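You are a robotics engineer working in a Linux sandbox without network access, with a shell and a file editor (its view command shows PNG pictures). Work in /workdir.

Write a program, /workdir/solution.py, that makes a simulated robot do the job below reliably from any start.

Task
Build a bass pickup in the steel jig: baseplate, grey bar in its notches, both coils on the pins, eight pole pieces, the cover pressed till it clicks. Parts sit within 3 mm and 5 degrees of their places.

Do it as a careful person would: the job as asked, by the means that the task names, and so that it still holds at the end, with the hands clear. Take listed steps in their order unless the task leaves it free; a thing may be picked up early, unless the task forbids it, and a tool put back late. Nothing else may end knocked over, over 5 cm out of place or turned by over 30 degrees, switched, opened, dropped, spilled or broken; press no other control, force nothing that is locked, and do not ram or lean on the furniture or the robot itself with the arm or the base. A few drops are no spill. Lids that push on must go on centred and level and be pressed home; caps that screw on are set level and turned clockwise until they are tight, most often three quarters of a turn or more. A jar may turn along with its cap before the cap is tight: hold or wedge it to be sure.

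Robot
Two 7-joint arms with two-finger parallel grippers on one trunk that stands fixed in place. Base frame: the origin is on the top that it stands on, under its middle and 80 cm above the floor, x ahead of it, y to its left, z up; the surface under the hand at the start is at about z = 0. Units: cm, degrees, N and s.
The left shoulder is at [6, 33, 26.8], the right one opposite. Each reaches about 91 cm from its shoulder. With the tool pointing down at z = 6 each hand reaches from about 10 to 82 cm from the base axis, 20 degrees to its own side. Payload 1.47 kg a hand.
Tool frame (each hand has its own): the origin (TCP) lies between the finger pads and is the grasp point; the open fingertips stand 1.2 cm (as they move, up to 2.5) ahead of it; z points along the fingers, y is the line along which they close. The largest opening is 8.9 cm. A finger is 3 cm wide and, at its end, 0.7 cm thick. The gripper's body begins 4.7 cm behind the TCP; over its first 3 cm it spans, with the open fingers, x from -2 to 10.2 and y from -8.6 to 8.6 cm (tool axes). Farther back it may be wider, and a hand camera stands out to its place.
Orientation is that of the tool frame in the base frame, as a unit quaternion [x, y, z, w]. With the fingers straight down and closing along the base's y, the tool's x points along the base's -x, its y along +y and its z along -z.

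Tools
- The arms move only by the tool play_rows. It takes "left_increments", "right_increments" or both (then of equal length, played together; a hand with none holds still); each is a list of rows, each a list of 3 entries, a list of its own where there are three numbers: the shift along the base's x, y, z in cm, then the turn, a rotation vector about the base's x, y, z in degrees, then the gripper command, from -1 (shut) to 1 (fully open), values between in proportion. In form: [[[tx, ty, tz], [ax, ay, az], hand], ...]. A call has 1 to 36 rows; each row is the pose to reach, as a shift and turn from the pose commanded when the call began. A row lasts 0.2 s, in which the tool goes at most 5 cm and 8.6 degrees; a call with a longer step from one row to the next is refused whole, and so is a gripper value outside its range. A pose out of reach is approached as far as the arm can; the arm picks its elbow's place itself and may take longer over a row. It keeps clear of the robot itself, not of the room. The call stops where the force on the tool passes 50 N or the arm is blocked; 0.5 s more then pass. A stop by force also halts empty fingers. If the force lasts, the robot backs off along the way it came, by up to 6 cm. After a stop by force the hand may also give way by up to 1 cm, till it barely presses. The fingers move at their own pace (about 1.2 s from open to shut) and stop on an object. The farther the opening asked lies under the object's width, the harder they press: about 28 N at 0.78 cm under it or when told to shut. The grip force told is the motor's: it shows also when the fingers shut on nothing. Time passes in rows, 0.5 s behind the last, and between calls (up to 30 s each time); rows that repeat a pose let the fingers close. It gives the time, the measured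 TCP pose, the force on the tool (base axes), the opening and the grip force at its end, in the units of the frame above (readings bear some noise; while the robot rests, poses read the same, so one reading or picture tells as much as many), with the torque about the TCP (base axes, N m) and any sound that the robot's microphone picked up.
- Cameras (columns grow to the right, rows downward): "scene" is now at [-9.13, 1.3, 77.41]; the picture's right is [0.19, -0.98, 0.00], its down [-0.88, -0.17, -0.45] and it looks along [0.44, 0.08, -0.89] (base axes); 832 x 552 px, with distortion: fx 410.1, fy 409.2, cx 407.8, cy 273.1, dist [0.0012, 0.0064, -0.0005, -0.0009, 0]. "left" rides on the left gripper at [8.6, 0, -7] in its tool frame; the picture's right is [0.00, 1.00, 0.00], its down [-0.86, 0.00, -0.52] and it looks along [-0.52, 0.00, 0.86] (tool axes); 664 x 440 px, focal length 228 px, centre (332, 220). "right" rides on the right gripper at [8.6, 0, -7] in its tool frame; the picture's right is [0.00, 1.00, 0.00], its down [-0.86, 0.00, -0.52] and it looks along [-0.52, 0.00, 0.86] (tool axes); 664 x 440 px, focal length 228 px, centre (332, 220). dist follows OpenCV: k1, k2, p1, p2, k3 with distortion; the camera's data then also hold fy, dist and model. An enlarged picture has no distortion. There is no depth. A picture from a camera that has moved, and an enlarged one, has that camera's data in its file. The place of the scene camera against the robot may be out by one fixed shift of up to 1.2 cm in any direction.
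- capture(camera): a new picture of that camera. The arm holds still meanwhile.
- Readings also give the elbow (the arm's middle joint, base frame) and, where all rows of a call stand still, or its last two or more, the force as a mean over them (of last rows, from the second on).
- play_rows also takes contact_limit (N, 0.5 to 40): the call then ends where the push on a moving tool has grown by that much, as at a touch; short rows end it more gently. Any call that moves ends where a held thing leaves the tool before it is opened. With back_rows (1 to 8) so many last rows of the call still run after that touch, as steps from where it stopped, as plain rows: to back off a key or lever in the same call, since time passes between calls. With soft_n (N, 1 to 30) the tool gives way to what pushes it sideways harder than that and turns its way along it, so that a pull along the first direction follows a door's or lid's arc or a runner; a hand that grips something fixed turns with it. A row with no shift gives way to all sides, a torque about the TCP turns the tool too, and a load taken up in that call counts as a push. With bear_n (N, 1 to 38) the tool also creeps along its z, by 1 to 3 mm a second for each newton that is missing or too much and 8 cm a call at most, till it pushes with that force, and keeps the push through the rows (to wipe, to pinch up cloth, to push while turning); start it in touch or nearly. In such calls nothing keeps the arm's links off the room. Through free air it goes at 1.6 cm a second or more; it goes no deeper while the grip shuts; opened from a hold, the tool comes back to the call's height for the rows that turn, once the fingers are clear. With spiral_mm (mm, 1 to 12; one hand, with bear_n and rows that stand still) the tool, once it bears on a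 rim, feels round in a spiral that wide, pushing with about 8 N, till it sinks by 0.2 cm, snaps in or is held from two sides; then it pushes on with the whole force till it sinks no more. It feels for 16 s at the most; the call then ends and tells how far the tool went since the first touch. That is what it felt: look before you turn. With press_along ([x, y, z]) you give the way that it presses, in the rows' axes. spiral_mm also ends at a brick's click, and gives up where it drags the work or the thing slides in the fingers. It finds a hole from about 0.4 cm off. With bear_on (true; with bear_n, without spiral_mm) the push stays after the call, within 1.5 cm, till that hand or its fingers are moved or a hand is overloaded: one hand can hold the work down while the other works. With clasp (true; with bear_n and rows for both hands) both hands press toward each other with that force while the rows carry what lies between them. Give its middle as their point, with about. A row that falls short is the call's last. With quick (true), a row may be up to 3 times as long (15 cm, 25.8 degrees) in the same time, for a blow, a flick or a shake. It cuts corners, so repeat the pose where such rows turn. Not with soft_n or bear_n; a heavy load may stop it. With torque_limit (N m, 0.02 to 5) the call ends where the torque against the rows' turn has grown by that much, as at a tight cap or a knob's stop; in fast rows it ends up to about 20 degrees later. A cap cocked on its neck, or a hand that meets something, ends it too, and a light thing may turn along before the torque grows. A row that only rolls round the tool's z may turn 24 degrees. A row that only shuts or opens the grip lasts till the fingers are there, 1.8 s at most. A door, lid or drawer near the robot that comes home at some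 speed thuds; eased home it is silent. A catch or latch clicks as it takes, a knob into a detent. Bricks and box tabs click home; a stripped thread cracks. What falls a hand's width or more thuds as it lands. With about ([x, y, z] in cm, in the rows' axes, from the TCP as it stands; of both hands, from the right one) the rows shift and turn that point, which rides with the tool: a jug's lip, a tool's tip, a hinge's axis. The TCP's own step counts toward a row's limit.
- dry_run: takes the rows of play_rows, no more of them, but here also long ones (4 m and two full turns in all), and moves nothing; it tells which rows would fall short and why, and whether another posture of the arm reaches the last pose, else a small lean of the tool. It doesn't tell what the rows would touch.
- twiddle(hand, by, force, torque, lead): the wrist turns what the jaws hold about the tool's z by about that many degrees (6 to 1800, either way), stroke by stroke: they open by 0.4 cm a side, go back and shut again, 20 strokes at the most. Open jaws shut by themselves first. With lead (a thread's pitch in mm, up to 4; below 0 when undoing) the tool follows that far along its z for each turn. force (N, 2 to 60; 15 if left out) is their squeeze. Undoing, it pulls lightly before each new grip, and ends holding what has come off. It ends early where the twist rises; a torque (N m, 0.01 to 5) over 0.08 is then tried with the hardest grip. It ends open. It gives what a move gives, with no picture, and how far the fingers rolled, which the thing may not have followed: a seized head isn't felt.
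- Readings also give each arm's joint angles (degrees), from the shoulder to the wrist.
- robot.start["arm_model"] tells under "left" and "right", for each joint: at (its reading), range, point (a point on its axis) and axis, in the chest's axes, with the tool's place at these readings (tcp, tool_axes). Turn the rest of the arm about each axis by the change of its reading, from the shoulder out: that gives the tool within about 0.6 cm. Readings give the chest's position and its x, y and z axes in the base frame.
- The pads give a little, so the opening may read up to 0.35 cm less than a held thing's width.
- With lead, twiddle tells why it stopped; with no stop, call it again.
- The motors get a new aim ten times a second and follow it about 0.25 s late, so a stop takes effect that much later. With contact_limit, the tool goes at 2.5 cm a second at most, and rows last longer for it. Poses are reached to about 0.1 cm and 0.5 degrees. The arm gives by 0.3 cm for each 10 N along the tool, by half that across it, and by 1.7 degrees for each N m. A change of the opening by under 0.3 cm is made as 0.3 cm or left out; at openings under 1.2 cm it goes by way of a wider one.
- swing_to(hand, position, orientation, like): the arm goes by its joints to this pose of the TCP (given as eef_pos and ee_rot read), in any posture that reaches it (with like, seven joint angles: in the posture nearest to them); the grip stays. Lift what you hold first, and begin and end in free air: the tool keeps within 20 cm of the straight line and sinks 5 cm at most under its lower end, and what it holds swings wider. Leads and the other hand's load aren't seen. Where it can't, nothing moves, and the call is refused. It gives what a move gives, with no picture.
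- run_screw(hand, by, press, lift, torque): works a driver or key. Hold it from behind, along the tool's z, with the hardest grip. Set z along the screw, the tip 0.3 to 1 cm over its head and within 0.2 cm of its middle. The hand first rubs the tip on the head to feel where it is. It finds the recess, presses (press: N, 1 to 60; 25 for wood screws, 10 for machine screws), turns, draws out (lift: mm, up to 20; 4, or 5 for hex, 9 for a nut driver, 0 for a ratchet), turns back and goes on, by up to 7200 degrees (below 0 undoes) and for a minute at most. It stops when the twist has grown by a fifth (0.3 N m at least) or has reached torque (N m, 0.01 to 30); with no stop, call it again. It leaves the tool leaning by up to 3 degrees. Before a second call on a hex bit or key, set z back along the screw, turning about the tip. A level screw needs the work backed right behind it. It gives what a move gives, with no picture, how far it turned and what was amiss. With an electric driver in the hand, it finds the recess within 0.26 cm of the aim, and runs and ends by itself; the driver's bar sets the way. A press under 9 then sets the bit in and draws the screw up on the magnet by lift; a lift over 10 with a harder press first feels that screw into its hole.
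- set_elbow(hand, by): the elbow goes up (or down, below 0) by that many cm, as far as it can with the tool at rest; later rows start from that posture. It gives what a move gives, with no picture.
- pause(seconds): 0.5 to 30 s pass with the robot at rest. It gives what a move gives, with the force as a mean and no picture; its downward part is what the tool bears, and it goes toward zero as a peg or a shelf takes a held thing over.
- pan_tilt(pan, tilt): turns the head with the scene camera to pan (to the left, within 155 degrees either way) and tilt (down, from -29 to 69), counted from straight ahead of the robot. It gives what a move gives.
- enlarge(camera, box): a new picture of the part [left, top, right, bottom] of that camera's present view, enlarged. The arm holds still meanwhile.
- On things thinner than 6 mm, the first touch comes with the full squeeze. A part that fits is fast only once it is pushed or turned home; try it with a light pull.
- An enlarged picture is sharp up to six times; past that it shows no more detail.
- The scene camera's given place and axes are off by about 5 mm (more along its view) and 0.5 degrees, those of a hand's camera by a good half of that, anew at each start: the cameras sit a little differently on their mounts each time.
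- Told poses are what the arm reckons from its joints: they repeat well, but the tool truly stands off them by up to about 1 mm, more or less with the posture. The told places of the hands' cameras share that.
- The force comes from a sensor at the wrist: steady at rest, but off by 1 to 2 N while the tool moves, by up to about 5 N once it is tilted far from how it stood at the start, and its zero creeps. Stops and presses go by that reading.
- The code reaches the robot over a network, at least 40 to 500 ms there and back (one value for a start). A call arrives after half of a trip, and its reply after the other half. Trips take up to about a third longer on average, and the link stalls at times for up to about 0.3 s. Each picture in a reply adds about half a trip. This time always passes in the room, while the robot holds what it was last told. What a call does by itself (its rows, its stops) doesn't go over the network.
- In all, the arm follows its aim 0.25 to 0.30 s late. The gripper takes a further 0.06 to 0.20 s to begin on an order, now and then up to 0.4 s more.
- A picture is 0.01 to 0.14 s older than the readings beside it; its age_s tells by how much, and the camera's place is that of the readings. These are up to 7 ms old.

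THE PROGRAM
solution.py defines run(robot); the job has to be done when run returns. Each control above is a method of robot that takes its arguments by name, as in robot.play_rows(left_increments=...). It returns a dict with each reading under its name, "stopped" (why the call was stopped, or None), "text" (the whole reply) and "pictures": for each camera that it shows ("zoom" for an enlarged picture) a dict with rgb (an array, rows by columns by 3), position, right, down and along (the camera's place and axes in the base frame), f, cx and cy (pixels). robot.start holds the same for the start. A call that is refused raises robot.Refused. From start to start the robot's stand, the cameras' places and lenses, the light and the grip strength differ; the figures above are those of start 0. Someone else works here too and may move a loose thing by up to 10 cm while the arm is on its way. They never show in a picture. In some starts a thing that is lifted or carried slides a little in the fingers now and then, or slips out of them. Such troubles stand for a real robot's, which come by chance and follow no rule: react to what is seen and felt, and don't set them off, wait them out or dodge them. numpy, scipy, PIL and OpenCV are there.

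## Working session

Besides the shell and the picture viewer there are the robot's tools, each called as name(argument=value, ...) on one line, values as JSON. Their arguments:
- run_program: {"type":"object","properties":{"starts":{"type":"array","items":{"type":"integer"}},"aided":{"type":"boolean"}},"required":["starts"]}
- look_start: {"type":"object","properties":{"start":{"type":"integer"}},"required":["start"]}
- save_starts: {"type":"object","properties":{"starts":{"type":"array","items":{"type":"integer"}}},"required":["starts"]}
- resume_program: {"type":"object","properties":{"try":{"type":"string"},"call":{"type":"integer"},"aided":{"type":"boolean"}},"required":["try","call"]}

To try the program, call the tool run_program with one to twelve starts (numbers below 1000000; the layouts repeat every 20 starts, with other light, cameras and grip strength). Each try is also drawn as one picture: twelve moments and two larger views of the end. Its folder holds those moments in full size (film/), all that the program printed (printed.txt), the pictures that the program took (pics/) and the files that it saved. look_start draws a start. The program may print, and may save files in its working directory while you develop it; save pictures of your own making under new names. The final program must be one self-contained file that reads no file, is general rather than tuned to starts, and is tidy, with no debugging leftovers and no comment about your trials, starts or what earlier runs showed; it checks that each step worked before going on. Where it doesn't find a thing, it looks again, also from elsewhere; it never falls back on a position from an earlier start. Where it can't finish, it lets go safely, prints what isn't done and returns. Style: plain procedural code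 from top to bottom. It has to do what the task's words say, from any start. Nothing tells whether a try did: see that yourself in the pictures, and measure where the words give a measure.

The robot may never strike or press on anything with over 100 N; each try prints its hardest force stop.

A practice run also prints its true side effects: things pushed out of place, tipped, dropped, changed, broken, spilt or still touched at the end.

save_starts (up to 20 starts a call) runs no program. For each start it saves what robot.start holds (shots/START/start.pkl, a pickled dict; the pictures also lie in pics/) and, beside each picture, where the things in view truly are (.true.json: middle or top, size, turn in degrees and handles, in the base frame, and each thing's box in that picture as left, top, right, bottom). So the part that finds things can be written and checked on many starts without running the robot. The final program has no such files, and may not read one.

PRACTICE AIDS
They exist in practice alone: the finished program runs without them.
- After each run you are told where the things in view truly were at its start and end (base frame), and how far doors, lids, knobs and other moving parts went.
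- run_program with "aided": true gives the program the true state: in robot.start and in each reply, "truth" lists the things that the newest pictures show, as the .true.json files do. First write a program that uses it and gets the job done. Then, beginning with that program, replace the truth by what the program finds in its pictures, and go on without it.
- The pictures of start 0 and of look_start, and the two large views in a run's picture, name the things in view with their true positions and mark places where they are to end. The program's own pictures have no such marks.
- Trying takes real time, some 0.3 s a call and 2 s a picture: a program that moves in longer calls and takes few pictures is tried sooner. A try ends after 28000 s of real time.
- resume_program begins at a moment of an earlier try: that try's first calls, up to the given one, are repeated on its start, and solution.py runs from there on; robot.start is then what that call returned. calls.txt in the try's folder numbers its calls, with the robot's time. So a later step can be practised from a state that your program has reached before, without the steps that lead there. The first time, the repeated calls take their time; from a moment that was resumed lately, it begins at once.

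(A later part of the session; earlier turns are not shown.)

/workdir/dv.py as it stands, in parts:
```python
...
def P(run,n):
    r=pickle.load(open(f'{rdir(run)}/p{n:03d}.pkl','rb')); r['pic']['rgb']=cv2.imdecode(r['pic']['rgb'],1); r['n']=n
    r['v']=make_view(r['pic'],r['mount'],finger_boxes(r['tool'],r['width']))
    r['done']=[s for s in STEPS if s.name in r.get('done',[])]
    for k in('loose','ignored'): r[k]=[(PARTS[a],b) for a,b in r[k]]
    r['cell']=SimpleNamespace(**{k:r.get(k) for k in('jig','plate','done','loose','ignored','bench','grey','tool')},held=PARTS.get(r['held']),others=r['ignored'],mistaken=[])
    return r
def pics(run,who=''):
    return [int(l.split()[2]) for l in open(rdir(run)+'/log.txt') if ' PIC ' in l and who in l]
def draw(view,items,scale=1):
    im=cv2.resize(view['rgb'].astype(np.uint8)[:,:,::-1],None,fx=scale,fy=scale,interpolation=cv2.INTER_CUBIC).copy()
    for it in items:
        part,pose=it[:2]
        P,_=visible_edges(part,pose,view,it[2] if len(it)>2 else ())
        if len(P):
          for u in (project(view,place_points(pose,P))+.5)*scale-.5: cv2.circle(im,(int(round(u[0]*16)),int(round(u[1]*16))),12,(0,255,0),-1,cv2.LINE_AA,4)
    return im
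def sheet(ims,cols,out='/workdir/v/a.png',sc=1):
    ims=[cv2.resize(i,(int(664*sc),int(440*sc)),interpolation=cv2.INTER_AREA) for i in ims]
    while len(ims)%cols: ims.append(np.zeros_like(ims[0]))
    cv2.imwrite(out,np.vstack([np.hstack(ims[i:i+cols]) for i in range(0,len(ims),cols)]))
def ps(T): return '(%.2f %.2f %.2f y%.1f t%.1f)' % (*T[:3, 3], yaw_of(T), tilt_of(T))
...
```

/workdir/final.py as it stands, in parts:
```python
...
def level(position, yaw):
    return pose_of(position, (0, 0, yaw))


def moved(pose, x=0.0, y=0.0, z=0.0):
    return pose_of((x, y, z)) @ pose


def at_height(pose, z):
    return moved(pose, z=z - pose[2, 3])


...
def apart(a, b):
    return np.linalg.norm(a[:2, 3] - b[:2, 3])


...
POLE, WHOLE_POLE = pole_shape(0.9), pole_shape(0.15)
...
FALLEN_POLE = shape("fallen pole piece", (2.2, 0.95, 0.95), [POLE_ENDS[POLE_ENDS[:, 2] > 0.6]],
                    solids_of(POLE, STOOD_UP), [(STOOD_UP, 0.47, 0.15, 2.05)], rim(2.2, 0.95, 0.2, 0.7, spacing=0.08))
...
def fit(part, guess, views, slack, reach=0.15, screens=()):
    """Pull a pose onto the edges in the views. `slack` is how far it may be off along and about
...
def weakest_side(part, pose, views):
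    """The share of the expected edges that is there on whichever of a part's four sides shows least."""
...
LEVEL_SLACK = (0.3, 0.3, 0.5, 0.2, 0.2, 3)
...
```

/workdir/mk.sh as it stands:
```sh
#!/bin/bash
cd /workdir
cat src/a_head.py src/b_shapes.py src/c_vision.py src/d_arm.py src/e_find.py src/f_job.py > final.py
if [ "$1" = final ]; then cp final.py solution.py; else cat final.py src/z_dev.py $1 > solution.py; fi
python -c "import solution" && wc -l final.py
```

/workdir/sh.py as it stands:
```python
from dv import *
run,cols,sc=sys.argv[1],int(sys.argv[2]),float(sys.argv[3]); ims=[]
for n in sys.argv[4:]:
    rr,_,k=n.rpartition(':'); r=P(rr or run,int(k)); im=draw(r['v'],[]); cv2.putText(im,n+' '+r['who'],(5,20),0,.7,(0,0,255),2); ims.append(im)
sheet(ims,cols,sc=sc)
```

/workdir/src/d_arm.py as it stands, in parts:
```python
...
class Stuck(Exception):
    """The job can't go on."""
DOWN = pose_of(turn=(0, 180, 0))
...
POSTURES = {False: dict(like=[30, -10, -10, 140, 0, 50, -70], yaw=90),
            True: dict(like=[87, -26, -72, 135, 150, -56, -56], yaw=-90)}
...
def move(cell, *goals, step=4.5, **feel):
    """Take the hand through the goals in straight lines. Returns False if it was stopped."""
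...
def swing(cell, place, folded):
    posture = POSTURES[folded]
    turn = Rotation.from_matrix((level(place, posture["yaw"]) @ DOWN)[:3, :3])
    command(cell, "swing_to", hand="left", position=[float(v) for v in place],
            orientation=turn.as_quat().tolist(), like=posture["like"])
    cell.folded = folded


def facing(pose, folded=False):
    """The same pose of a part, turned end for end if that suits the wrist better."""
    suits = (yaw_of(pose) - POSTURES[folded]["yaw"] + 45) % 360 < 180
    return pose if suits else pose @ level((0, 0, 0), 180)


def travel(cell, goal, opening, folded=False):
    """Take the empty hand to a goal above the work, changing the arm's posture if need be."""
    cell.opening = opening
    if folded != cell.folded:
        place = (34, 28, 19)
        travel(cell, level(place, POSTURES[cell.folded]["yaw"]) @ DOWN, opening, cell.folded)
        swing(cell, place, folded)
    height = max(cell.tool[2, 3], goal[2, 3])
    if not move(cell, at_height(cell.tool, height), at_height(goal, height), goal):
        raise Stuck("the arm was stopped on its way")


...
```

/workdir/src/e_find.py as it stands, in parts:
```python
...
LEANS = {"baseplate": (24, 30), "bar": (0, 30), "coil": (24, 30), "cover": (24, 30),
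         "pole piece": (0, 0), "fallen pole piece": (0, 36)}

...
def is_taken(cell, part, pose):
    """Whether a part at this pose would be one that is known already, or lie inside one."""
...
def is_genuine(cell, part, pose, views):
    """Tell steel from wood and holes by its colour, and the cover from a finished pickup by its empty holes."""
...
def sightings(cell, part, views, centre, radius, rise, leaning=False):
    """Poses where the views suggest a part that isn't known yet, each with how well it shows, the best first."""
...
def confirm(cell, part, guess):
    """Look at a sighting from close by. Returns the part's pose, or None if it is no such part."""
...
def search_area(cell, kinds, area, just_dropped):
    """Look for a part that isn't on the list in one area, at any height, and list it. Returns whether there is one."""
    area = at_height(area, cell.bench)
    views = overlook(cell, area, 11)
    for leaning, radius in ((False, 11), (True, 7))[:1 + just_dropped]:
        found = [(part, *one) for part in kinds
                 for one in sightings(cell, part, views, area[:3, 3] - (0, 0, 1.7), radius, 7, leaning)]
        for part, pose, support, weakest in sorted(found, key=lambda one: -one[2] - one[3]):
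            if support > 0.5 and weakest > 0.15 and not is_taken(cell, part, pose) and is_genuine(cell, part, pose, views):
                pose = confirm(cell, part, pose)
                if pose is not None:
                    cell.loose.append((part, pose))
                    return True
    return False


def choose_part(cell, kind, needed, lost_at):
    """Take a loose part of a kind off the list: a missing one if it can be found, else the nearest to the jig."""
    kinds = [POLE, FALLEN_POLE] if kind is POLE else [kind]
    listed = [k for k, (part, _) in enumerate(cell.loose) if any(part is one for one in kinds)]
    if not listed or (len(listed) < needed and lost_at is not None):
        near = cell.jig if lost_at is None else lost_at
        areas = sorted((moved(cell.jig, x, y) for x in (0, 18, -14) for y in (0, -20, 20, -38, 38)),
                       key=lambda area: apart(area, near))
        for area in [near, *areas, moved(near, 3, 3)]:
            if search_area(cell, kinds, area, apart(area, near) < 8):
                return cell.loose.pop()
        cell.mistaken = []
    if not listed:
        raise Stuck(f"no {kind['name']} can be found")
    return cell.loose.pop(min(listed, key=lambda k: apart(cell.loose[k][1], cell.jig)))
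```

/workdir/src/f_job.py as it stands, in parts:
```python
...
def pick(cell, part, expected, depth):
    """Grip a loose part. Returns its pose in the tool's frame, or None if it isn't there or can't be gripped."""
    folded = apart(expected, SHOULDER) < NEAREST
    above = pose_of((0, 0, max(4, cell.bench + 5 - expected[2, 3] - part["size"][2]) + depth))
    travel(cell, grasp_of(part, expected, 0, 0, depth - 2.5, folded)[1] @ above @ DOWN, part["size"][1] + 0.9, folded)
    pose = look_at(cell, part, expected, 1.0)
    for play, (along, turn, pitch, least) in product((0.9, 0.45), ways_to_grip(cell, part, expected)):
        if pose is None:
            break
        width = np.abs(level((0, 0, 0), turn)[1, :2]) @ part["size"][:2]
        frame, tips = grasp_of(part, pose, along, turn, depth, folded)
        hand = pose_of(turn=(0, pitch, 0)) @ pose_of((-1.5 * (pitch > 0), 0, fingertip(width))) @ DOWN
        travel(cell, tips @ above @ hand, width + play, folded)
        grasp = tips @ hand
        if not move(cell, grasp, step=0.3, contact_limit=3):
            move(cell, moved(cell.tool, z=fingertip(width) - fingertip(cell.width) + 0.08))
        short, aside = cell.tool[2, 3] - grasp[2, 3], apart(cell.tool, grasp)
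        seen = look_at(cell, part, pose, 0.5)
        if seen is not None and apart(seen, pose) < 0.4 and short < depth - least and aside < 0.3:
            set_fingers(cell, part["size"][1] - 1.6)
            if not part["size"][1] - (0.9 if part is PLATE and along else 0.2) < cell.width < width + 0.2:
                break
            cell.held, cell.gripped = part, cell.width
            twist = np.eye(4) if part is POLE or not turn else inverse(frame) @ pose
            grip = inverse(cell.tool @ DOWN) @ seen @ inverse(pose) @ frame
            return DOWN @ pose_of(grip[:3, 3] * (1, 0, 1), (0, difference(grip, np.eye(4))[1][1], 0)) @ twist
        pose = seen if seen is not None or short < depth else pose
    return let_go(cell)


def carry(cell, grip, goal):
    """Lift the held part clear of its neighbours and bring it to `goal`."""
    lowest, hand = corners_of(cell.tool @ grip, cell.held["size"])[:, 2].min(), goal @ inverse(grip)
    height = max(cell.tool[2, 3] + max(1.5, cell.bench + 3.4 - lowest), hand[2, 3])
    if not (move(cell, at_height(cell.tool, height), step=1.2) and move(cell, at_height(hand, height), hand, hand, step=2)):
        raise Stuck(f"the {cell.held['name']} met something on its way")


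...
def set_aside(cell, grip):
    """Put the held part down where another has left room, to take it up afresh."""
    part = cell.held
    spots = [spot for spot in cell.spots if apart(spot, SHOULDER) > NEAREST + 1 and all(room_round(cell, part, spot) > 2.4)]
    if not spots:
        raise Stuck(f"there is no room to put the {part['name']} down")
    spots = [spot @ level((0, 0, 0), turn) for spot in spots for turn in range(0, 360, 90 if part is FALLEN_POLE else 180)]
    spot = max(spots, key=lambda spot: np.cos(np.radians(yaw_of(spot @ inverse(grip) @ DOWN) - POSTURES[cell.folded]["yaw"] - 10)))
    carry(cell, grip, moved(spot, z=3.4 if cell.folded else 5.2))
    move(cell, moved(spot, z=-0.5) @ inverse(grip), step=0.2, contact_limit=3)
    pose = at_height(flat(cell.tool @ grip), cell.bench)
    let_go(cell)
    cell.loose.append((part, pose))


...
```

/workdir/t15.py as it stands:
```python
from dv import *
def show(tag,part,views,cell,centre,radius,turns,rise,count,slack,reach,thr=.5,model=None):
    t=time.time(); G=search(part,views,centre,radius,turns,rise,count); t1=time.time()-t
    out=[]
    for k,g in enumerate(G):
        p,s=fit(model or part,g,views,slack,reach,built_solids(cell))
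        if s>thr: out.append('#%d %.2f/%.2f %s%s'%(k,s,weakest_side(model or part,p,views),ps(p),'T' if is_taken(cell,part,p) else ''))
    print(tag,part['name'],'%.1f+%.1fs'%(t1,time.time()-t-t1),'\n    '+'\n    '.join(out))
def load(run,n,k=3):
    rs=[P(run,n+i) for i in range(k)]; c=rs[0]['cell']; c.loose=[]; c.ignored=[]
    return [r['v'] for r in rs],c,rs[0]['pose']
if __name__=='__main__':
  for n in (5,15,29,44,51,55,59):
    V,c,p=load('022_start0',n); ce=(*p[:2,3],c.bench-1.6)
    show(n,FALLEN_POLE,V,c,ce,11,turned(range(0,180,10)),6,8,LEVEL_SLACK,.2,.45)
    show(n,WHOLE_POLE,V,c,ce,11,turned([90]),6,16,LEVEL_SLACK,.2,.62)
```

```bash
cd /workdir && python - <<'E'
s=open('src/e_find.py').read()
s=s.replace('"pole piece": (0, 0)','"pole piece": (24, 24)')
open('src/e_find.py','w').write(s)
s=open('src/d_arm.py').read()
s=s.replace('''        place = (34, 28, 19)
        travel(cell, level(place, POSTURES[cell.folded]["yaw"]) @ DOWN, opening, cell.folded)
        swing(cell, place, folded)
''','''        change_posture(cell)
''').replace('''def facing(''','''def change_posture(cell):
    """Fold or unfold the arm, at a place that both postures reach."""
    place = level((34, 28, 19), POSTURES[cell.folded]["yaw"]) @ DOWN
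    move(cell, at_height(cell.tool, place[2, 3]), place)
    swing(cell, place[:3, 3], not cell.folded)


def facing(''')
open('src/d_arm.py','w').write(s)
s=open('src/f_job.py').read()
s=s.replace('''    spots = [spot @ level((0, 0, 0), turn)''','''    if cell.folded and all(apart(cell.tool, spot) > 20 for spot in spots):
        change_posture(cell)
    spots = [spot @ level((0, 0, 0), turn)''')
s=s.replace('''    if not (move(cell, at_height(cell.tool, height), step=1.2) and move(cell, at_height(hand, height), hand, hand, step=2)):
        raise Stuck(f"the {cell.held['name']} met something on its way")''','''    lifted = move(cell, at_height(cell.tool, height), step=1.2)
    if not (lifted and move(cell, at_height(hand, height), hand, hand, step=2) and apart(cell.tool, hand) < 1):
        raise Stuck(f"the {cell.held['name']} can't be carried")''')
open('src/f_job.py','w').write(s)
E
cat > t19.py <<'E'
from t15 import *
V,c,p=load('026_start0',11,2); c.done=[s for s in c.done if s.name!='pole piece 3']
for lean in (0,1):
    t=time.time(); F=sightings(c,POLE,V,np.array((29,7,c.bench-1.7)),7,7,lean)
    print(time.time()-t)
    for pose,s,w in F[:4]: print(lean,'%.2f %.2f'%(s,w),ps(pose),is_taken(c,POLE,pose),is_genuine(c,POLE,pose,V))
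E
python t19.py
```

```text
9.237353801727295
0 0.58 0.50 (30.37 7.26 5.12 y90.0 t0.0) False False
0 0.47 0.38 (27.57 10.10 5.07 y90.0 t0.0) False False
0 0.45 0.39 (27.69 6.58 5.46 y90.0 t0.0) False False
0 0.47 0.37 (27.56 5.04 5.13 y90.0 t0.0) False False
18.043073654174805
1 0.80 0.69 (29.47 7.39 5.53 y88.9 t25.7) False False
1 0.68 0.64 (29.61 7.96 5.51 y86.1 t29.7) False False
1 0.63 0.50 (30.20 7.86 5.30 y90.0 t17.8) False False
1 0.46 0.34 (28.34 4.54 6.95 y90.0 t1.7) False True
```

```bash
cd /workdir && python - <<'E'
s=open('src/e_find.py').read()
s=s.replace('''            if support > 0.5 and weakest > 0.15 and not is_taken(cell, part, pose) and is_genuine(cell, part, pose, views):
                pose = confirm(cell, part, pose)
                if pose is not None:
                    cell.loose.append((part, pose))
                    return True
''','''            if support < 0.5 or weakest < 0.15 or is_taken(cell, part, pose):
                continue
            # Polished steel may mirror any colour, so a pole piece's clear outline is enough.
            if is_genuine(cell, part, pose, views) or (kinds[0] is POLE and support > 0.75):
                pose = confirm(cell, part, pose)
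                if pose is not None:
                    cell.loose.append((part, pose))
                    return True
''')
s=s.replace('''        for area in [near, *areas, moved(near, 3, 3)]:
            if search_area(cell, kinds, area, apart(area, near) < 8):
                return cell.loose.pop()
        cell.mistaken = []
''','''        if any(search_area(cell, kinds, area, apart(area, near) < 8) for area in [near, *areas]):
            return cell.loose.pop()
        cell.mistaken = []
        if search_area(cell, kinds, moved(near, 3, 3), True):
            return cell.loose.pop()
''')
open('src/e_find.py','w').write(s)
s=open('src/f_job.py').read()
s=s.replace('''< cell.width < width + 0.2:
                break
''','''< cell.width < width + 0.2:
                cell.mistaken.append((part, pose))
                break
''')
open('src/f_job.py','w').write(s)
E
./mk.sh
```

```text
1020 final.py
```

run_program(starts=[20,22,23,26])

```text
start 20: the program ran to its end; ended at 588 s after 295 calls; force stops 0; side effects: none; picture: runs/027_start20/film.png
truly, at the start (base frame, cm): brass baseplate middle [34.7, 31.5, 2.5], turned -90.0 degrees; grey bar middle [20.8, 31.5, 2.6], turned -90.0 degrees; copper coil middle [26.7, 31.5, 2.2], turned -90.0 degrees; copper coil middle [31.7, 21.0, 2.2], turned 0.0 degrees; pole piece middle [20.7, -4.0, 2.7], turned -90.0 degrees; pole piece middle [20.7, -8.2, 2.7], turned -90.0 degrees; pole piece middle [20.7, -12.4, 2.7], turned -90.0 degrees; pole piece middle [20.7, -16.6, 2.7], turned -90.0 degrees; pole piece middle [24.9, -4.0, 2.7], turned -90.0 degrees; pole piece middle [24.9, -8.2, 2.7], turned -90.0 degrees; pole piece middle [24.9, -12.4, 2.7], turned -90.0 degrees; pole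 piece middle [24.9, -16.6, 2.7], turned -90.0 degrees; black pickup cover middle [33.0, -5.0, 2.7], turned 0.0 degrees; steel threaded insert middle [42.5, -5.0, 1.0], turned -70.0 degrees; brass threaded insert middle [45.5, 3.5, 1.0], turned -70.0 degrees; pine block middle [58.5, -13.0, 1.7], turned -85.0 degrees
truly, at the end (base frame, cm): brass baseplate middle [28.2, 8.4, 4.3], turned -90.0 degrees; grey bar middle [28.2, 8.4, 4.1], turned -90.0 degrees; copper coil middle [27.0, 8.5, 5.0], turned -90.0 degrees; copper coil middle [29.4, 8.5, 5.0], turned -90.0 degrees; pole piece middle [27.0, 5.6, 4.9], turned -92.0 degrees; pole piece middle [27.0, 7.5, 4.9], turned -89.0 degrees; pole piece middle [27.0, 9.4, 4.9], turned -90.0 degrees; pole piece middle [27.0, 11.3, 4.9], turned -91.0 degrees; pole piece middle [29.5, 5.6, 4.9], turned -91.0 degrees; pole piece middle [29.5, 7.5, 4.9], turned -90.0 degrees; pole piece middle [29.5, 9.4, 4.9], turned -90.0 degrees; pole piece middle [29.5, 11.3, 4.9], turned -75.0 degrees; black pickup cover middle [28.2, 8.4, 4.9], turned -90.0 degrees; steel pickup jig middle [28.3, 8.4, 2.7], turned -90.0 degrees; pickup assembly board middle [28.3, 8.4, 2.3], turned -90.0 degrees; cardboard sheet middle [33.8, 8.0, 0.2], turned -89.0 degrees
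truly, parts that move: left bench drawer slides from 0 (shut) to 340 (open) mm: 0 at the start, 0 to 0 on the way, 0 at the end; right bench drawer slides from 0 (shut) to 340 (open) mm: 0 at the start, 0 to 0 on the way, 0 at the end
The pickup is built and its cover has clicked.
t 588.0 real 1041 pics 88 slip@111 lost:baseplate@115 pole4:spiral cover:spiral

start 22: the program ran to its end; ended at 558 s after 280 calls; force stops 0; side effects: none; picture: runs/027_start22/film.png
truly, at the start (base frame, cm): brass baseplate middle [34.7, 36.5, 2.5], turned -90.0 degrees; grey bar middle [20.8, 36.5, 2.6], turned -90.0 degrees; copper coil middle [26.7, 36.5, 2.2], turned -90.0 degrees; copper coil middle [31.7, 26.0, 2.2], turned 0.0 degrees; pole piece middle [20.7, 1.0, 2.7], turned -90.0 degrees; pole piece middle [20.7, -3.2, 2.7], turned -90.0 degrees; pole piece middle [20.7, -7.4, 2.7], turned -90.0 degrees; pole piece middle [20.7, -11.6, 2.7], turned -90.0 degrees; pole piece middle [24.9, 1.0, 2.7], turned -90.0 degrees; pole piece middle [24.9, -3.2, 2.7], turned -90.0 degrees; pole piece middle [24.9, -7.4, 2.7], turned -90.0 degrees; pole piece middle [24.9, -11.6, 2.7], turned -90.0 degrees; black pickup cover middle [33.0, 0.0, 2.7], turned 0.0 degrees; black neck bolt middle [45.0, 39.0, 4.0], turned -98.0 degrees; steel threaded insert middle [42.5, 0.0, 1.0], turned -70.0 degrees; pine block middle [58.5, -8.0, 1.7], turned -85.0 degrees
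truly, at the end (base frame, cm): brass baseplate middle [28.3, 13.3, 4.3], turned -90.0 degrees; grey bar middle [28.3, 13.4, 4.1], turned -90.0 degrees; copper coil middle [27.0, 13.3, 5.0], turned -90.0 degrees; copper coil middle [29.5, 13.3, 5.0], turned -90.0 degrees; pole piece middle [27.0, 10.5, 4.9], turned -90.0 degrees; pole piece middle [27.0, 12.3, 4.9], turned -90.0 degrees; pole piece middle [27.0, 14.2, 4.9], turned -90.0 degrees; pole piece middle [27.1, 16.2, 4.9], turned -89.0 degrees; pole piece middle [29.5, 10.5, 4.9], turned -88.0 degrees; pole piece middle [29.5, 12.4, 4.9], turned -94.0 degrees; pole piece middle [29.5, 14.3, 4.9], turned -90.0 degrees; pole piece middle [29.5, 16.1, 4.9], turned -89.0 degrees; black pickup cover middle [28.3, 13.3, 4.9], turned -90.0 degrees; steel pickup jig middle [28.3, 13.4, 2.7], turned -90.0 degrees; pickup assembly board middle [28.3, 13.3, 2.3], turned -90.0 degrees; cardboard sheet middle [33.8, 12.9, 0.2], turned -89.0 degrees
truly, parts that move: drill quill slides from 0 (shut) to 60 (open) mm: 48.6 at the start, 48.6 to 48.6 on the way, 48.6 at the end; left bench drawer slides from 0 (shut) to 340 (open) mm: 0 at the start, 0 to 0 on the way, 0 at the end; right bench drawer slides from 0 (shut) to 340 (open) mm: 0 at the start, 0 to 0 on the way, 0 at the end
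The pickup is built and its cover has clicked.
t 557.8 real 1079 pics 81 bar:spiral second coil:FAIL second coil:spiral pole3:spiral pole4:spiral

start 23: the program ran to its end; ended at 519 s after 273 calls; force stops 0; side effects: none; picture: runs/027_start23/film.png
truly, at the start (base frame, cm): brass baseplate middle [34.7, 21.5, 2.5], turned -90.0 degrees; grey bar middle [20.8, 21.5, 2.6], turned -90.0 degrees; copper coil middle [26.7, 21.5, 2.2], turned -90.0 degrees; copper coil middle [31.7, 11.0, 2.2], turned 0.0 degrees; pole piece middle [20.7, -14.0, 2.7], turned -90.0 degrees; pole piece middle [20.7, -18.2, 2.7], turned -90.0 degrees; pole piece middle [20.7, -22.4, 2.7], turned -90.0 degrees; pole piece middle [20.7, -26.6, 2.7], turned -90.0 degrees; pole piece middle [24.9, -14.0, 2.7], turned -90.0 degrees; pole piece middle [24.9, -18.2, 2.7], turned -90.0 degrees; pole piece middle [24.9, -22.4, 2.7], turned -90.0 degrees; pole piece middle [24.9, -26.6, 2.7], turned -90.0 degrees; black pickup cover middle [33.0, -15.0, 2.7], turned 0.0 degrees; black neck bolt middle [45.0, 24.0, 4.0], turned -98.0 degrees; pencil middle [47.5, 7.0, 0.8], turned -82.0 degrees; steel pickup jig middle [28.2, -1.5, 2.7], turned -90.0 degrees
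truly, at the end (base frame, cm): brass baseplate middle [28.3, -1.6, 4.3], turned -90.0 degrees; grey bar middle [28.3, -1.6, 4.1], turned -90.0 degrees; copper coil middle [27.1, -1.7, 5.0], turned -90.0 degrees; copper coil middle [29.6, -1.7, 5.0], turned -90.0 degrees; pole piece middle [27.1, -4.5, 4.9], turned -91.0 degrees; pole piece middle [27.1, -2.6, 4.9], turned -92.0 degrees; pole piece middle [27.1, -0.7, 4.9], turned -90.0 degrees; pole piece middle [27.1, 1.2, 4.9], turned -92.0 degrees; pole piece middle [29.6, -4.5, 4.9], turned -90.0 degrees; pole piece middle [29.6, -2.6, 4.9], turned -89.0 degrees; pole piece middle [29.6, -0.7, 4.9], turned -92.0 degrees; pole piece middle [29.6, 1.2, 4.9], turned -91.0 degrees; black pickup cover middle [28.3, -1.6, 4.9], turned -90.0 degrees; steel pickup jig middle [28.3, -1.6, 2.7], turned -90.0 degrees; pickup assembly board middle [28.3, -1.6, 2.3], turned -90.0 degrees; cardboard sheet middle [33.8, -2.1, 0.2], turned -89.0 degrees
truly, parts that move: left bench drawer slides from 0 (shut) to 340 (open) mm: 0 at the start, 0 to 0 on the way, 0 at the end; right bench drawer slides from 0 (shut) to 340 (open) mm: 0 at the start, 0 to 0 on the way, 0 at the end
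The pickup is built and its cover has clicked.
t 518.6 real 936 pics 80 cover:spiral

start 26: the program ran to its end; ended at 2071 s after 807 calls; force stops 0; side effects: none; picture: runs/027_start26/film.png
truly, at the start (base frame, cm): brass baseplate middle [34.7, 36.5, 2.5], turned -90.0 degrees; grey bar middle [20.8, 36.5, 2.6], turned -90.0 degrees; copper coil middle [26.7, 36.5, 2.2], turned -90.0 degrees; copper coil middle [31.7, 26.0, 2.2], turned 0.0 degrees; pole piece middle [20.7, 1.0, 2.7], turned -90.0 degrees; pole piece middle [20.7, -3.2, 2.7], turned -90.0 degrees; pole piece middle [20.7, -7.4, 2.7], turned -90.0 degrees; pole piece middle [20.7, -11.6, 2.7], turned -90.0 degrees; pole piece middle [24.9, 1.0, 2.7], turned -90.0 degrees; pole piece middle [24.9, -3.2, 2.7], turned -90.0 degrees; pole piece middle [24.9, -7.4, 2.7], turned -90.0 degrees; pole piece middle [24.9, -11.6, 2.7], turned -90.0 degrees; black pickup cover middle [33.0, 0.0, 2.7], turned 0.0 degrees; black neck bolt middle [45.0, 39.0, 4.0], turned -98.0 degrees; mahogany trial block middle [45.0, 39.0, 1.8], turned -98.0 degrees; pencil middle [47.5, 22.0, 0.8], turned -82.0 degrees
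truly, at the end (base frame, cm): brass baseplate middle [28.3, 13.4, 4.3], turned -90.0 degrees; copper coil middle [27.1, 13.4, 5.0], turned -90.0 degrees; copper coil middle [29.6, 13.4, 5.0], turned -90.0 degrees; pole piece middle [27.1, 14.4, 4.9], turned -7.0 degrees; pole piece middle [27.1, 12.5, 4.9], turned -92.0 degrees; pole piece middle [25.8, -5.3, 2.8], turned 179.0 degrees; black pickup cover middle [33.1, 0.0, 2.7], turned 0.0 degrees; black neck bolt middle [34.7, 39.7, 7.1], turned 0.0 degrees; mahogany trial block middle [34.7, 41.9, 7.1], turned 31.0 degrees; pencil middle [47.5, 22.0, 0.8], turned -82.0 degrees; neck bolt middle [60.3, 46.0, 0.8], turned -173.0 degrees; neck bolt middle [61.5, 41.2, 0.8], turned -156.0 degrees; neck ferrule middle [60.0, 32.0, 0.7], turned -90.0 degrees; neck bolt middle [62.0, 36.4, 0.8], turned -160.0 degrees; neck ferrule middle [60.0, 29.2, 0.7], turned -90.0 degrees; yellow cloth middle [30.7, 55.9, 2.0], its own corners [[34.4, 57.7, 0.1], [28.1, 64.8, 0.1], [34.8, 58.9, 0.1], [28.2, 44.6, 0.4]], 23% lying open
truly, parts that move: left bench drawer slides from 0 (shut) to 340 (open) mm: 0 at the start, 0 to 0 on the way, 0 at the end; right bench drawer slides from 0 (shut) to 340 (open) mm: 0 at the start, 0 to 0 on the way, 0 at the end; drill quill slides from 0 (shut) to 60 (open) mm: 48.6 at the start, 48.6 to 48.6 on the way, 48.6 at the end
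Stopped: no pole piece can be found. Not done: pole piece 8, cover
t 2070.9 real 4498 pics 319 first coil:spiral slip@239 lost:coil@247 slip@304 lost:coil@310 second coil:FAIL slip@476 lost:pole piece@483 slip@990 lost:pole piece@998 slip@1069 lost:pole piece@1073 pole8:FAIL pole8:FAIL lost:pole piece@1572 lost:pole piece@1576
```

```bash
cd /workdir && grep "CONFIRM\|CHOSE\|LOWER\|SLIP\|REAL" runs/027_start26/log.txt | cut -c1-130 | head -90
```

```text
78 CHOSE baseplate (34.69 36.56 1.62 y90.1 t0.0)
118 LOWER baseplate True off [-0.03  0.02  0.35] 
124 CHOSE bar (20.74 36.60 2.27 y90.1 t0.0)
152 CHOSE bar (34.58 36.53 1.62 y-89.8 t0.0)
177 LOWER bar True off [ 0.07 -0.03 -0.01] 
183 CHOSE coil (31.69 26.04 1.62 y0.0 t0.0)
222 LOWER first coil True off [ 0.05  0.09 -0.02] SPIRAL from [ 0.06 -0.    0.77]
227 CHOSE coil (26.69 36.56 1.62 y90.0 t0.0)
240 SLIPPED carry<put_in (26.99 20.36 9.90 y-90.0 t0.5)
288 CONFIRM coil weak 0.91 (26.60 23.40 3.13 y91.4 t16.6)
288 CHOSE coil (26.60 23.40 3.13 y91.4 t16.6)
305 SLIPPED set_aside<fit_part (34.69 36.28 7.97 y-89.8 t7.9)
347 CONFIRM coil weak 0.99 (34.71 36.65 1.62 y90.2 t0.0)
347 CHOSE coil (34.71 36.65 1.62 y90.2 t0.0)
367 LOWER second coil False off [ 0.08 -0.13  1.26] 
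374 LOWER second coil True off [ 0.09 -0.06  0.43] 
379 CHOSE pole piece (24.87 1.04 1.62 y90.0 t0.0)
401 LOWER pole piece 1 True off [ 0.03 -0.05  0.58] 
407 CHOSE pole piece (20.65 1.06 1.62 y90.0 t0.0)
429 LOWER pole piece 2 True off [ 0.08 -0.06  0.51] 
435 CHOSE pole piece (24.87 -3.19 1.62 y90.0 t0.0)
457 LOWER pole piece 3 True off [ 0.04 -0.02  0.6 ] 
463 CHOSE pole piece (20.66 -3.17 1.62 y90.0 t0.0)
476 SLIPPED carry<put_in (24.63 6.43 10.76 y-90.0 t0.3)
526 CONFIRM pole piece weak -1.00 None
614 CONFIRM fallen pole piece weak -1.00 None
620 CONFIRM pole piece weak -1.00 None
748 CONFIRM pole piece weak -1.00 None
756 CONFIRM pole piece weak -1.00 None
787 CONFIRM pole piece weak -1.00 None
852 CONFIRM pole piece weak -1.00 None
918 CHOSE pole piece (24.87 -7.40 1.62 y90.0 t0.0)
970 LOWER pole piece 4 True off [0.01 0.   0.47] 
975 CHOSE pole piece (20.67 -7.39 1.62 y90.0 t0.0)
990 SLIPPED carry<put_in (25.90 5.37 10.66 y-89.6 t0.1)
1028 CONFIRM pole piece weak 0.96 (24.45 1.20 2.44 y90.0 t0.0)
1028 CHOSE pole piece (24.45 1.20 2.44 y90.0 t0.0)
1050 LOWER pole piece 5 True off [0.03 0.02 0.4 ] 
1056 CHOSE pole piece (24.88 -11.61 1.62 y90.0 t0.0)
1070 SLIPPED carry<put_in (26.05 1.01 10.75 y-89.8 t0.3)
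1102 CONFIRM fallen pole piece weak 0.87 (23.24 4.24 1.62 y90.2 t0.0)
1102 CHOSE fallen pole piece (23.24 4.24 1.62 y90.2 t0.0)
1174 CHOSE fallen pole piece (34.78 36.55 1.62 y89.8 t0.0)
1205 LOWER pole piece 6 True off [-0.03  0.    1.01] 
1213 CHOSE pole piece (20.69 -11.61 1.62 y90.0 t0.0)
1238 LOWER pole piece 7 True off [0.05 0.05 0.62] 
1397 CONFIRM pole piece weak -1.00 None
1402 CONFIRM fallen pole piece weak -1.00 None
1493 CONFIRM pole piece weak -1.00 None
1500 CONFIRM pole piece weak -1.00 None
1506 CONFIRM pole piece weak -1.00 None
1532 CONFIRM pole piece weak -1.00 None
1538 CONFIRM pole piece weak 0.74 (45.08 38.91 3.97 y90.0 t2.6)
1538 CHOSE pole piece (45.08 38.91 3.97 y90.0 t2.6)
1555 LOWER pole piece 8 False off [ 0.03 -0.02  2.59] 
1561 LOWER pole piece 8 False off [0.01 0.01 2.27] 
1572 CHOSE pole piece (34.69 36.55 1.62 y89.9 t0.0)
1873 CONFIRM fallen pole piece weak -1.00 None
1878 CONFIRM fallen pole piece weak -1.00 None
1960 CONFIRM pole piece weak -1.00 None
1965 CONFIRM pole piece weak -1.00 None
1971 CONFIRM fallen pole piece weak -1.00 None
2002 CONFIRM pole piece weak -1.00 None
2032 CONFIRM pole piece weak -1.00 None
2071 REAL {'pan_': 2, 'capt': 2, 'enla': 292, 'play': 2626, 'swin': 18, 'playC': 383} cpu 1149
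```

View /workdir/runs/027_start26/film.png

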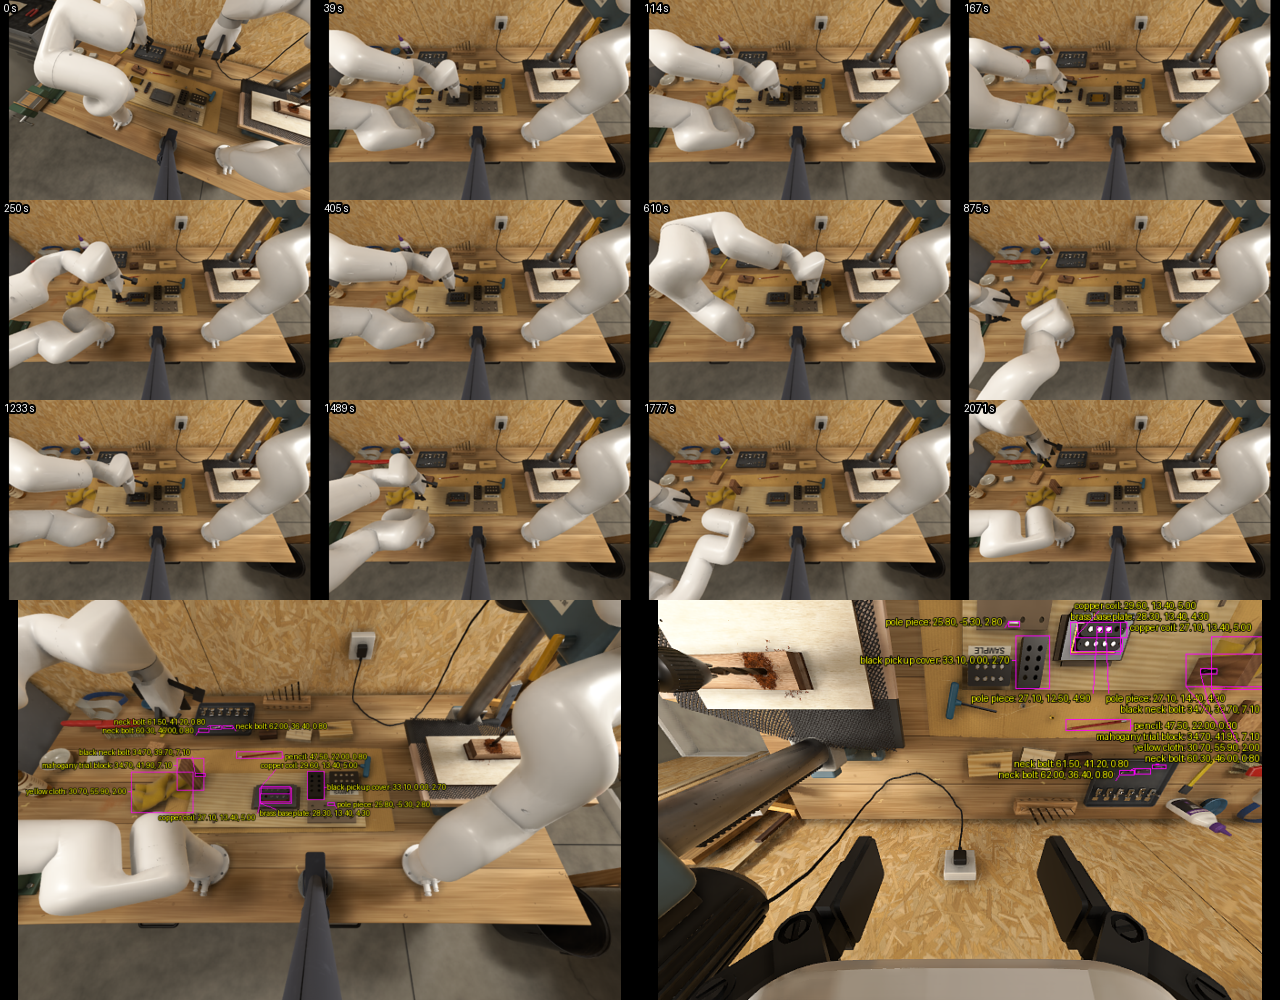

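```bash
cd /workdir && awk '($1>=476 && $1<=640) || ($1>=1238 && $1<=1330)' runs/027_start26/log.txt | grep -v "   \. \|   pole " | cut -c1-130 | grep -v "FAKE" | head -60;  awk '($1>=476 && $1<=640) || ($1>=1238 && $1<=1330)' runs/027_start26/log.txt | grep "found fallen" | cut -c1-100 | head -20
```

```text
476 SLIPPED carry<put_in (24.63 6.43 10.76 y-90.0 t0.3)
482 PIC 72 inspect<build
484 PIC 73 inspect<build
484   fit inspect<build jig 0.94 (28.31 13.52 1.64 y90.4 t0.0) d [0.01 0.01 0.01] [ 0. -0.  0.]
484   best inspect<build stack 0.83 (28.37 13.47 3.49 y90.4 t0.0) d [ 0.01 -0.    0.01] [ 0. -0. -0.]
487 PIC 74 overlook<search_area
489 PIC 75 overlook<search_area
490 PIC 76 overlook<search_area
523 PIC 77 overlook<confirm
524 PIC 78 overlook<confirm
526 PIC 79 overlook<confirm
526   best confirm<confirm pole piece 0.46 (20.32 1.50 0.57 y87.7 t20.9) d [-0.03  0.1  -0.13] [ 3.2 -1.  -1.1]
526 CONFIRM pole piece weak -1.00 None
529 PIC 80 overlook<search_area
530 PIC 81 overlook<search_area
532 PIC 82 overlook<search_area
565 PIC 83 overlook<search_area
566 PIC 84 overlook<search_area
568 PIC 85 overlook<search_area
590 PIC 86 overlook<search_area
591 PIC 87 overlook<search_area
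593 PIC 88 overlook<search_area
593   found fallen pole piece 0.51/0.30 (30.88 -7.66 1.23 y88.4 t0.0) ok
610 PIC 89 overlook<confirm
612 PIC 90 overlook<confirm
614 PIC 91 overlook<confirm
614   best confirm<confirm fallen pole piece 0.49 (30.85 -7.76 1.11 y88.7 t7.7) d [-0.02 -0.11 -0.12] [-7.7  0.2  0.3]
614 CONFIRM fallen pole piece weak -1.00 None
614   found pole piece 0.51/0.24 (30.32 -6.97 -0.24 y90.0 t0.0) ok
616 PIC 92 overlook<confirm
618 PIC 93 overlook<confirm
620 PIC 94 overlook<confirm
620   best confirm<confirm pole piece 0.36 (30.29 -6.89 -0.38 y90.0 t2.4) d [-0.03  0.09 -0.14] [ 2.3 -0.8 -0. ]
620 CONFIRM pole piece weak -1.00 None
623 PIC 95 overlook<search_area
625 PIC 96 overlook<search_area
626 PIC 97 overlook<search_area
1238 LOWER pole piece 7 True off [0.05 0.05 0.62] 
1241 PIC 190 inspect<build
1243 PIC 191 inspect<build
1243   fit inspect<build jig 0.94 (28.33 13.51 1.63 y90.4 t0.0) d [0.   0.03 0.01] [ 0. -0. -0.]
1243   best inspect<build stack 0.85 (28.36 13.47 3.48 y90.3 t0.0) d [ 0.01 -0.    0.  ] [0. 0. 0.]
1247 PIC 192 overlook<search_area
1248 PIC 193 overlook<search_area
1250 PIC 194 overlook<search_area
1282 PIC 195 overlook<search_area
1283 PIC 196 overlook<search_area
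1285 PIC 197 overlook<search_area
1317 PIC 198 overlook<search_area
1319 PIC 199 overlook<search_area
1321 PIC 200 overlook<search_area
490   found fallen pole piece 0.60/0.42 (23.41 4.12 1.88 y90.5 t0.0) FAKE
526   found fallen pole piece 0.63/0.36 (23.40 4.24 1.85 y89.3 t5.5) FAKE
532   found fallen pole piece 0.74/0.63 (23.39 4.29 1.77 y89.9 t0.0) FAKE
593   found fallen pole piece 0.66/0.36 (23.37 4.09 1.67 y84.0 t0.0) FAKE
593   found fallen pole piece 0.51/0.30 (30.88 -7.66 1.23 y88.4 t0.0) ok
614   found fallen pole piece 0.54/0.26 (30.89 -10.51 1.20 y89.9 t0.0) FAKE
620   found fallen pole piece 0.51/0.24 (30.61 -10.76 2.58 y89.7 t0.0) FAKE
1250   found fallen pole piece 0.56/0.17 (27.08 8.65 4.09 y-0.3 t6.5) FAKE
```

```bash
cd /workdir && python sh.py 027_start26 3 0.7 74 75 76 86 87 88; awk '($1>=1238)' runs/027_start26/log.txt | grep "found" | grep "(2[56]\.[0-9]* -[4-6]\|(45" | cut -c1-100 | head;  awk '($1>=1073 && $1<1105)' runs/027_start26/log.txt | grep "found" | cut -c1-100 | head
```

```text
1346   found pole piece 0.74/0.67 (45.62 8.39 0.05 y90.0 t0.0) FAKE
1532   found pole piece 0.78/0.68 (45.88 39.41 3.28 y90.0 t0.0) FAKE
1704   found pole piece 0.57/0.48 (45.06 61.43 0.93 y90.0 t0.0) FAKE
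1704   found pole piece 0.56/0.39 (45.34 59.47 0.89 y90.0 t0.0) FAKE
1704   found pole piece 0.55/0.38 (45.00 60.56 0.86 y90.0 t0.0) FAKE
1804   found pole piece 0.71/0.58 (45.62 8.36 0.15 y90.0 t0.0) FAKE
1079   found pole piece 0.66/0.50 (24.99 1.00 0.39 y90.0 t0.0) FAKE
1079   found pole piece 0.64/0.47 (20.80 1.02 0.37 y90.0 t0.0) FAKE
1079   found pole piece 0.66/0.44 (24.97 -3.15 0.36 y90.0 t0.0) FAKE
1079   found pole piece 0.60/0.47 (20.85 -3.22 0.51 y90.0 t0.0) FAKE
1079   found pole piece 0.56/0.48 (20.89 -7.38 0.59 y90.0 t0.0) FAKE
1079   found pole piece 0.62/0.41 (25.01 -7.38 0.55 y90.0 t0.0) FAKE
1079   found fallen pole piece 0.57/0.42 (23.22 4.37 1.35 y89.1 t0.0) ok
```

View /workdir/v/a.png

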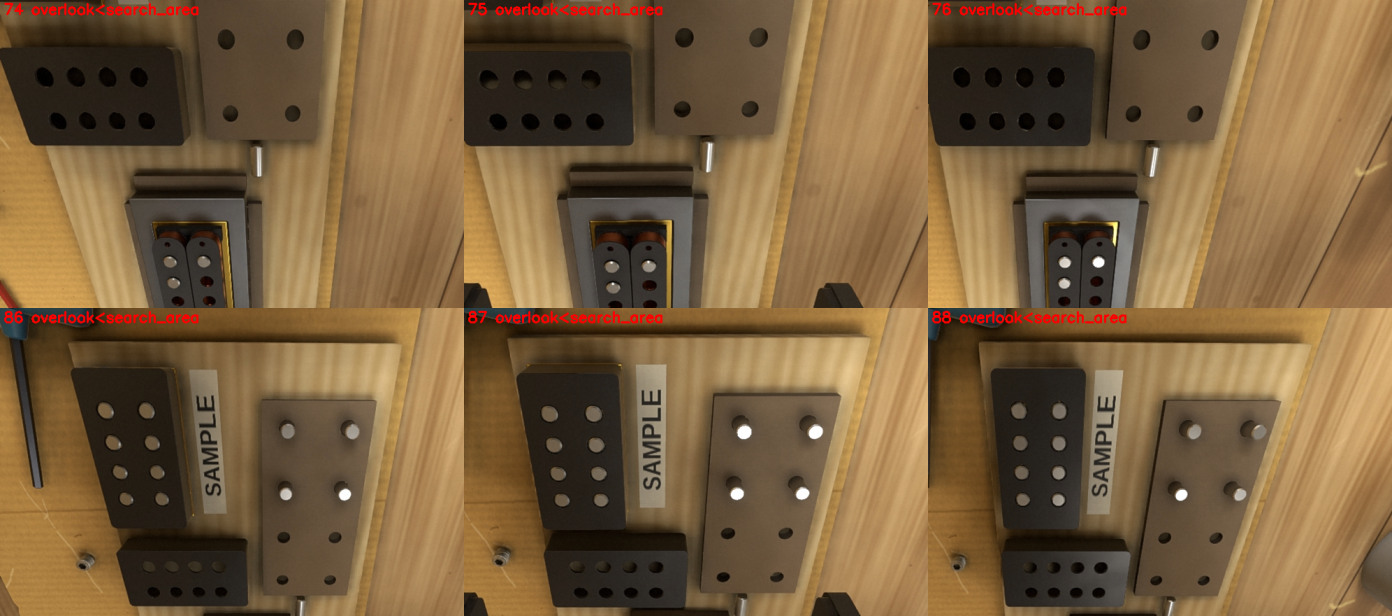

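```bash
cd /workdir && cat > t20.py <<'E'
from t15 import *
for n in pics('027_start26','search_area'):
    if 190<n<215: print(n,ps(P('027_start26',n)['pose']),end='; ')
E
python t20.py; python sh.py 027_start26 3 0.7 198 199 200 201 202 203
```

```text
192 (28.33 13.51 1.62 y0.0 t0.0); 193 (28.33 13.51 1.62 y0.0 t0.0); 194 (28.33 13.51 1.62 y0.0 t0.0); 195 (28.33 13.51 1.62 y0.0 t0.0); 196 (28.33 13.51 1.62 y0.0 t0.0); 197 (28.33 13.51 1.62 y0.0 t0.0); 198 (14.33 13.51 1.62 y0.0 t0.0); 199 (14.33 13.51 1.62 y0.0 t0.0); 200 (14.33 13.51 1.62 y0.0 t0.0); 201 (46.33 13.51 1.62 y0.0 t0.0); 202 (46.33 13.51 1.62 y0.0 t0.0); 203 (46.33 13.51 1.62 y0.0 t0.0); 204 (28.33 -6.49 1.62 y0.0 t0.0); 205 (28.33 -6.49 1.62 y0.0 t0.0); 206 (28.33 -6.49 1.62 y0.0 t0.0); 213 (28.33 33.51 1.62 y0.0 t0.0); 214 (28.33 33.51 1.62 y0.0 t0.0); 
```

View /workdir/v/a.png

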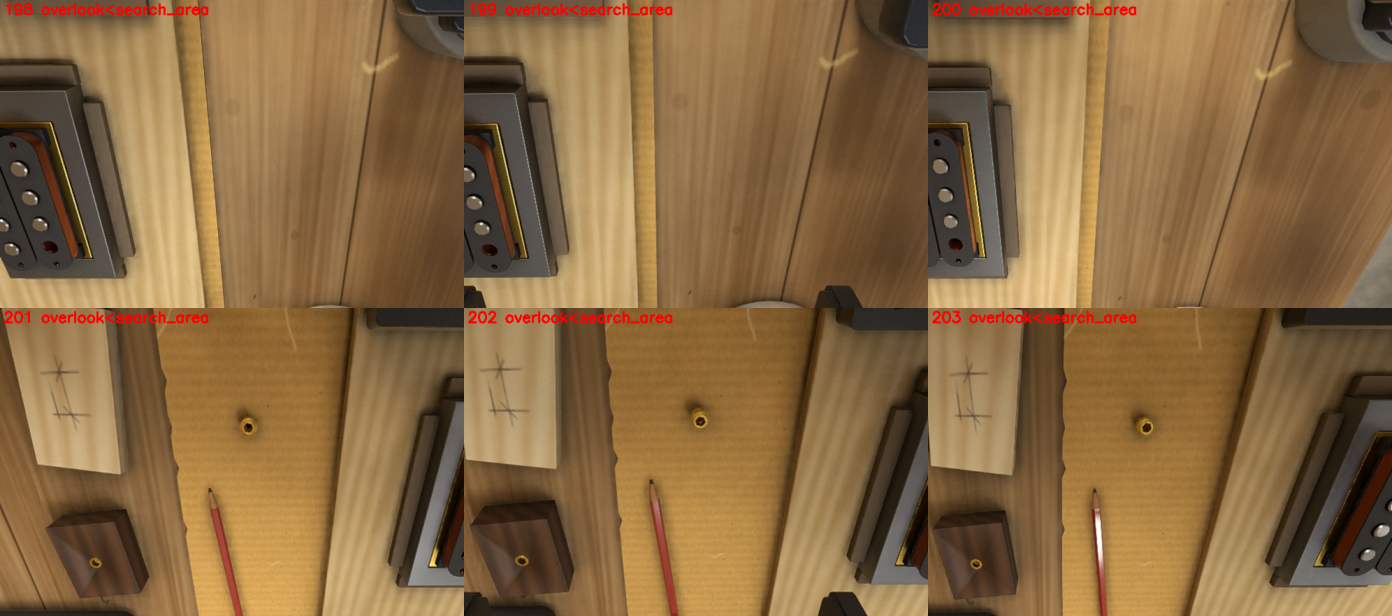

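```bash
cd /workdir && cat > t20.py <<'E'
from t15 import *
V,c,p=load('027_start26',204)
ims=[draw(v,[],2)[200:640,500:1164] for v in V]
V2,c2,p2=load('027_start26',pics('027_start26','search_area')[0])
for k in (0,1):
  F=sightings(c,FALLEN_POLE,V,np.array((*p[:2,3],c.bench-1.7)),11,7,0)
  for pose,s,w in F[:10]: print('%.2f %.2f'%(s,w),ps(pose),is_taken(c,FALLEN_POLE,pose))
  break
g=level((25.8,-5.3,2.4),90); pose,s=fit(FALLEN_POLE,g,V,LEVEL_SLACK,.25); print(ps(pose),s,weakest_side(FALLEN_POLE,pose,V))
sheet(ims,3,sc=.7)
E
python t20.py
```

```text
0.55 0.29 (30.91 -10.53 1.40 y90.2 t0.0) False
0.45 0.25 (26.55 -6.09 4.29 y89.8 t0.0) False
0.46 0.23 (30.92 -11.58 1.28 y89.3 t0.0) False
0.49 0.19 (30.90 -9.18 1.36 y90.0 t0.0) False
0.47 0.21 (25.29 -4.47 1.01 y88.9 t0.0) False
0.48 0.19 (30.90 -7.76 1.34 y89.0 t0.0) False
0.57 0.09 (30.50 -12.48 0.73 y90.2 t0.0) False
0.50 0.15 (30.91 -13.97 1.31 y90.4 t0.0) False
0.51 0.12 (25.77 -5.39 2.58 y89.0 t0.0) False
0.50 0.12 (30.07 -13.97 1.34 y89.4 t0.0) False
(25.77 -5.38 2.57 y89.0 t0.0) 0.5133083394661717 0.1286618155443504
```

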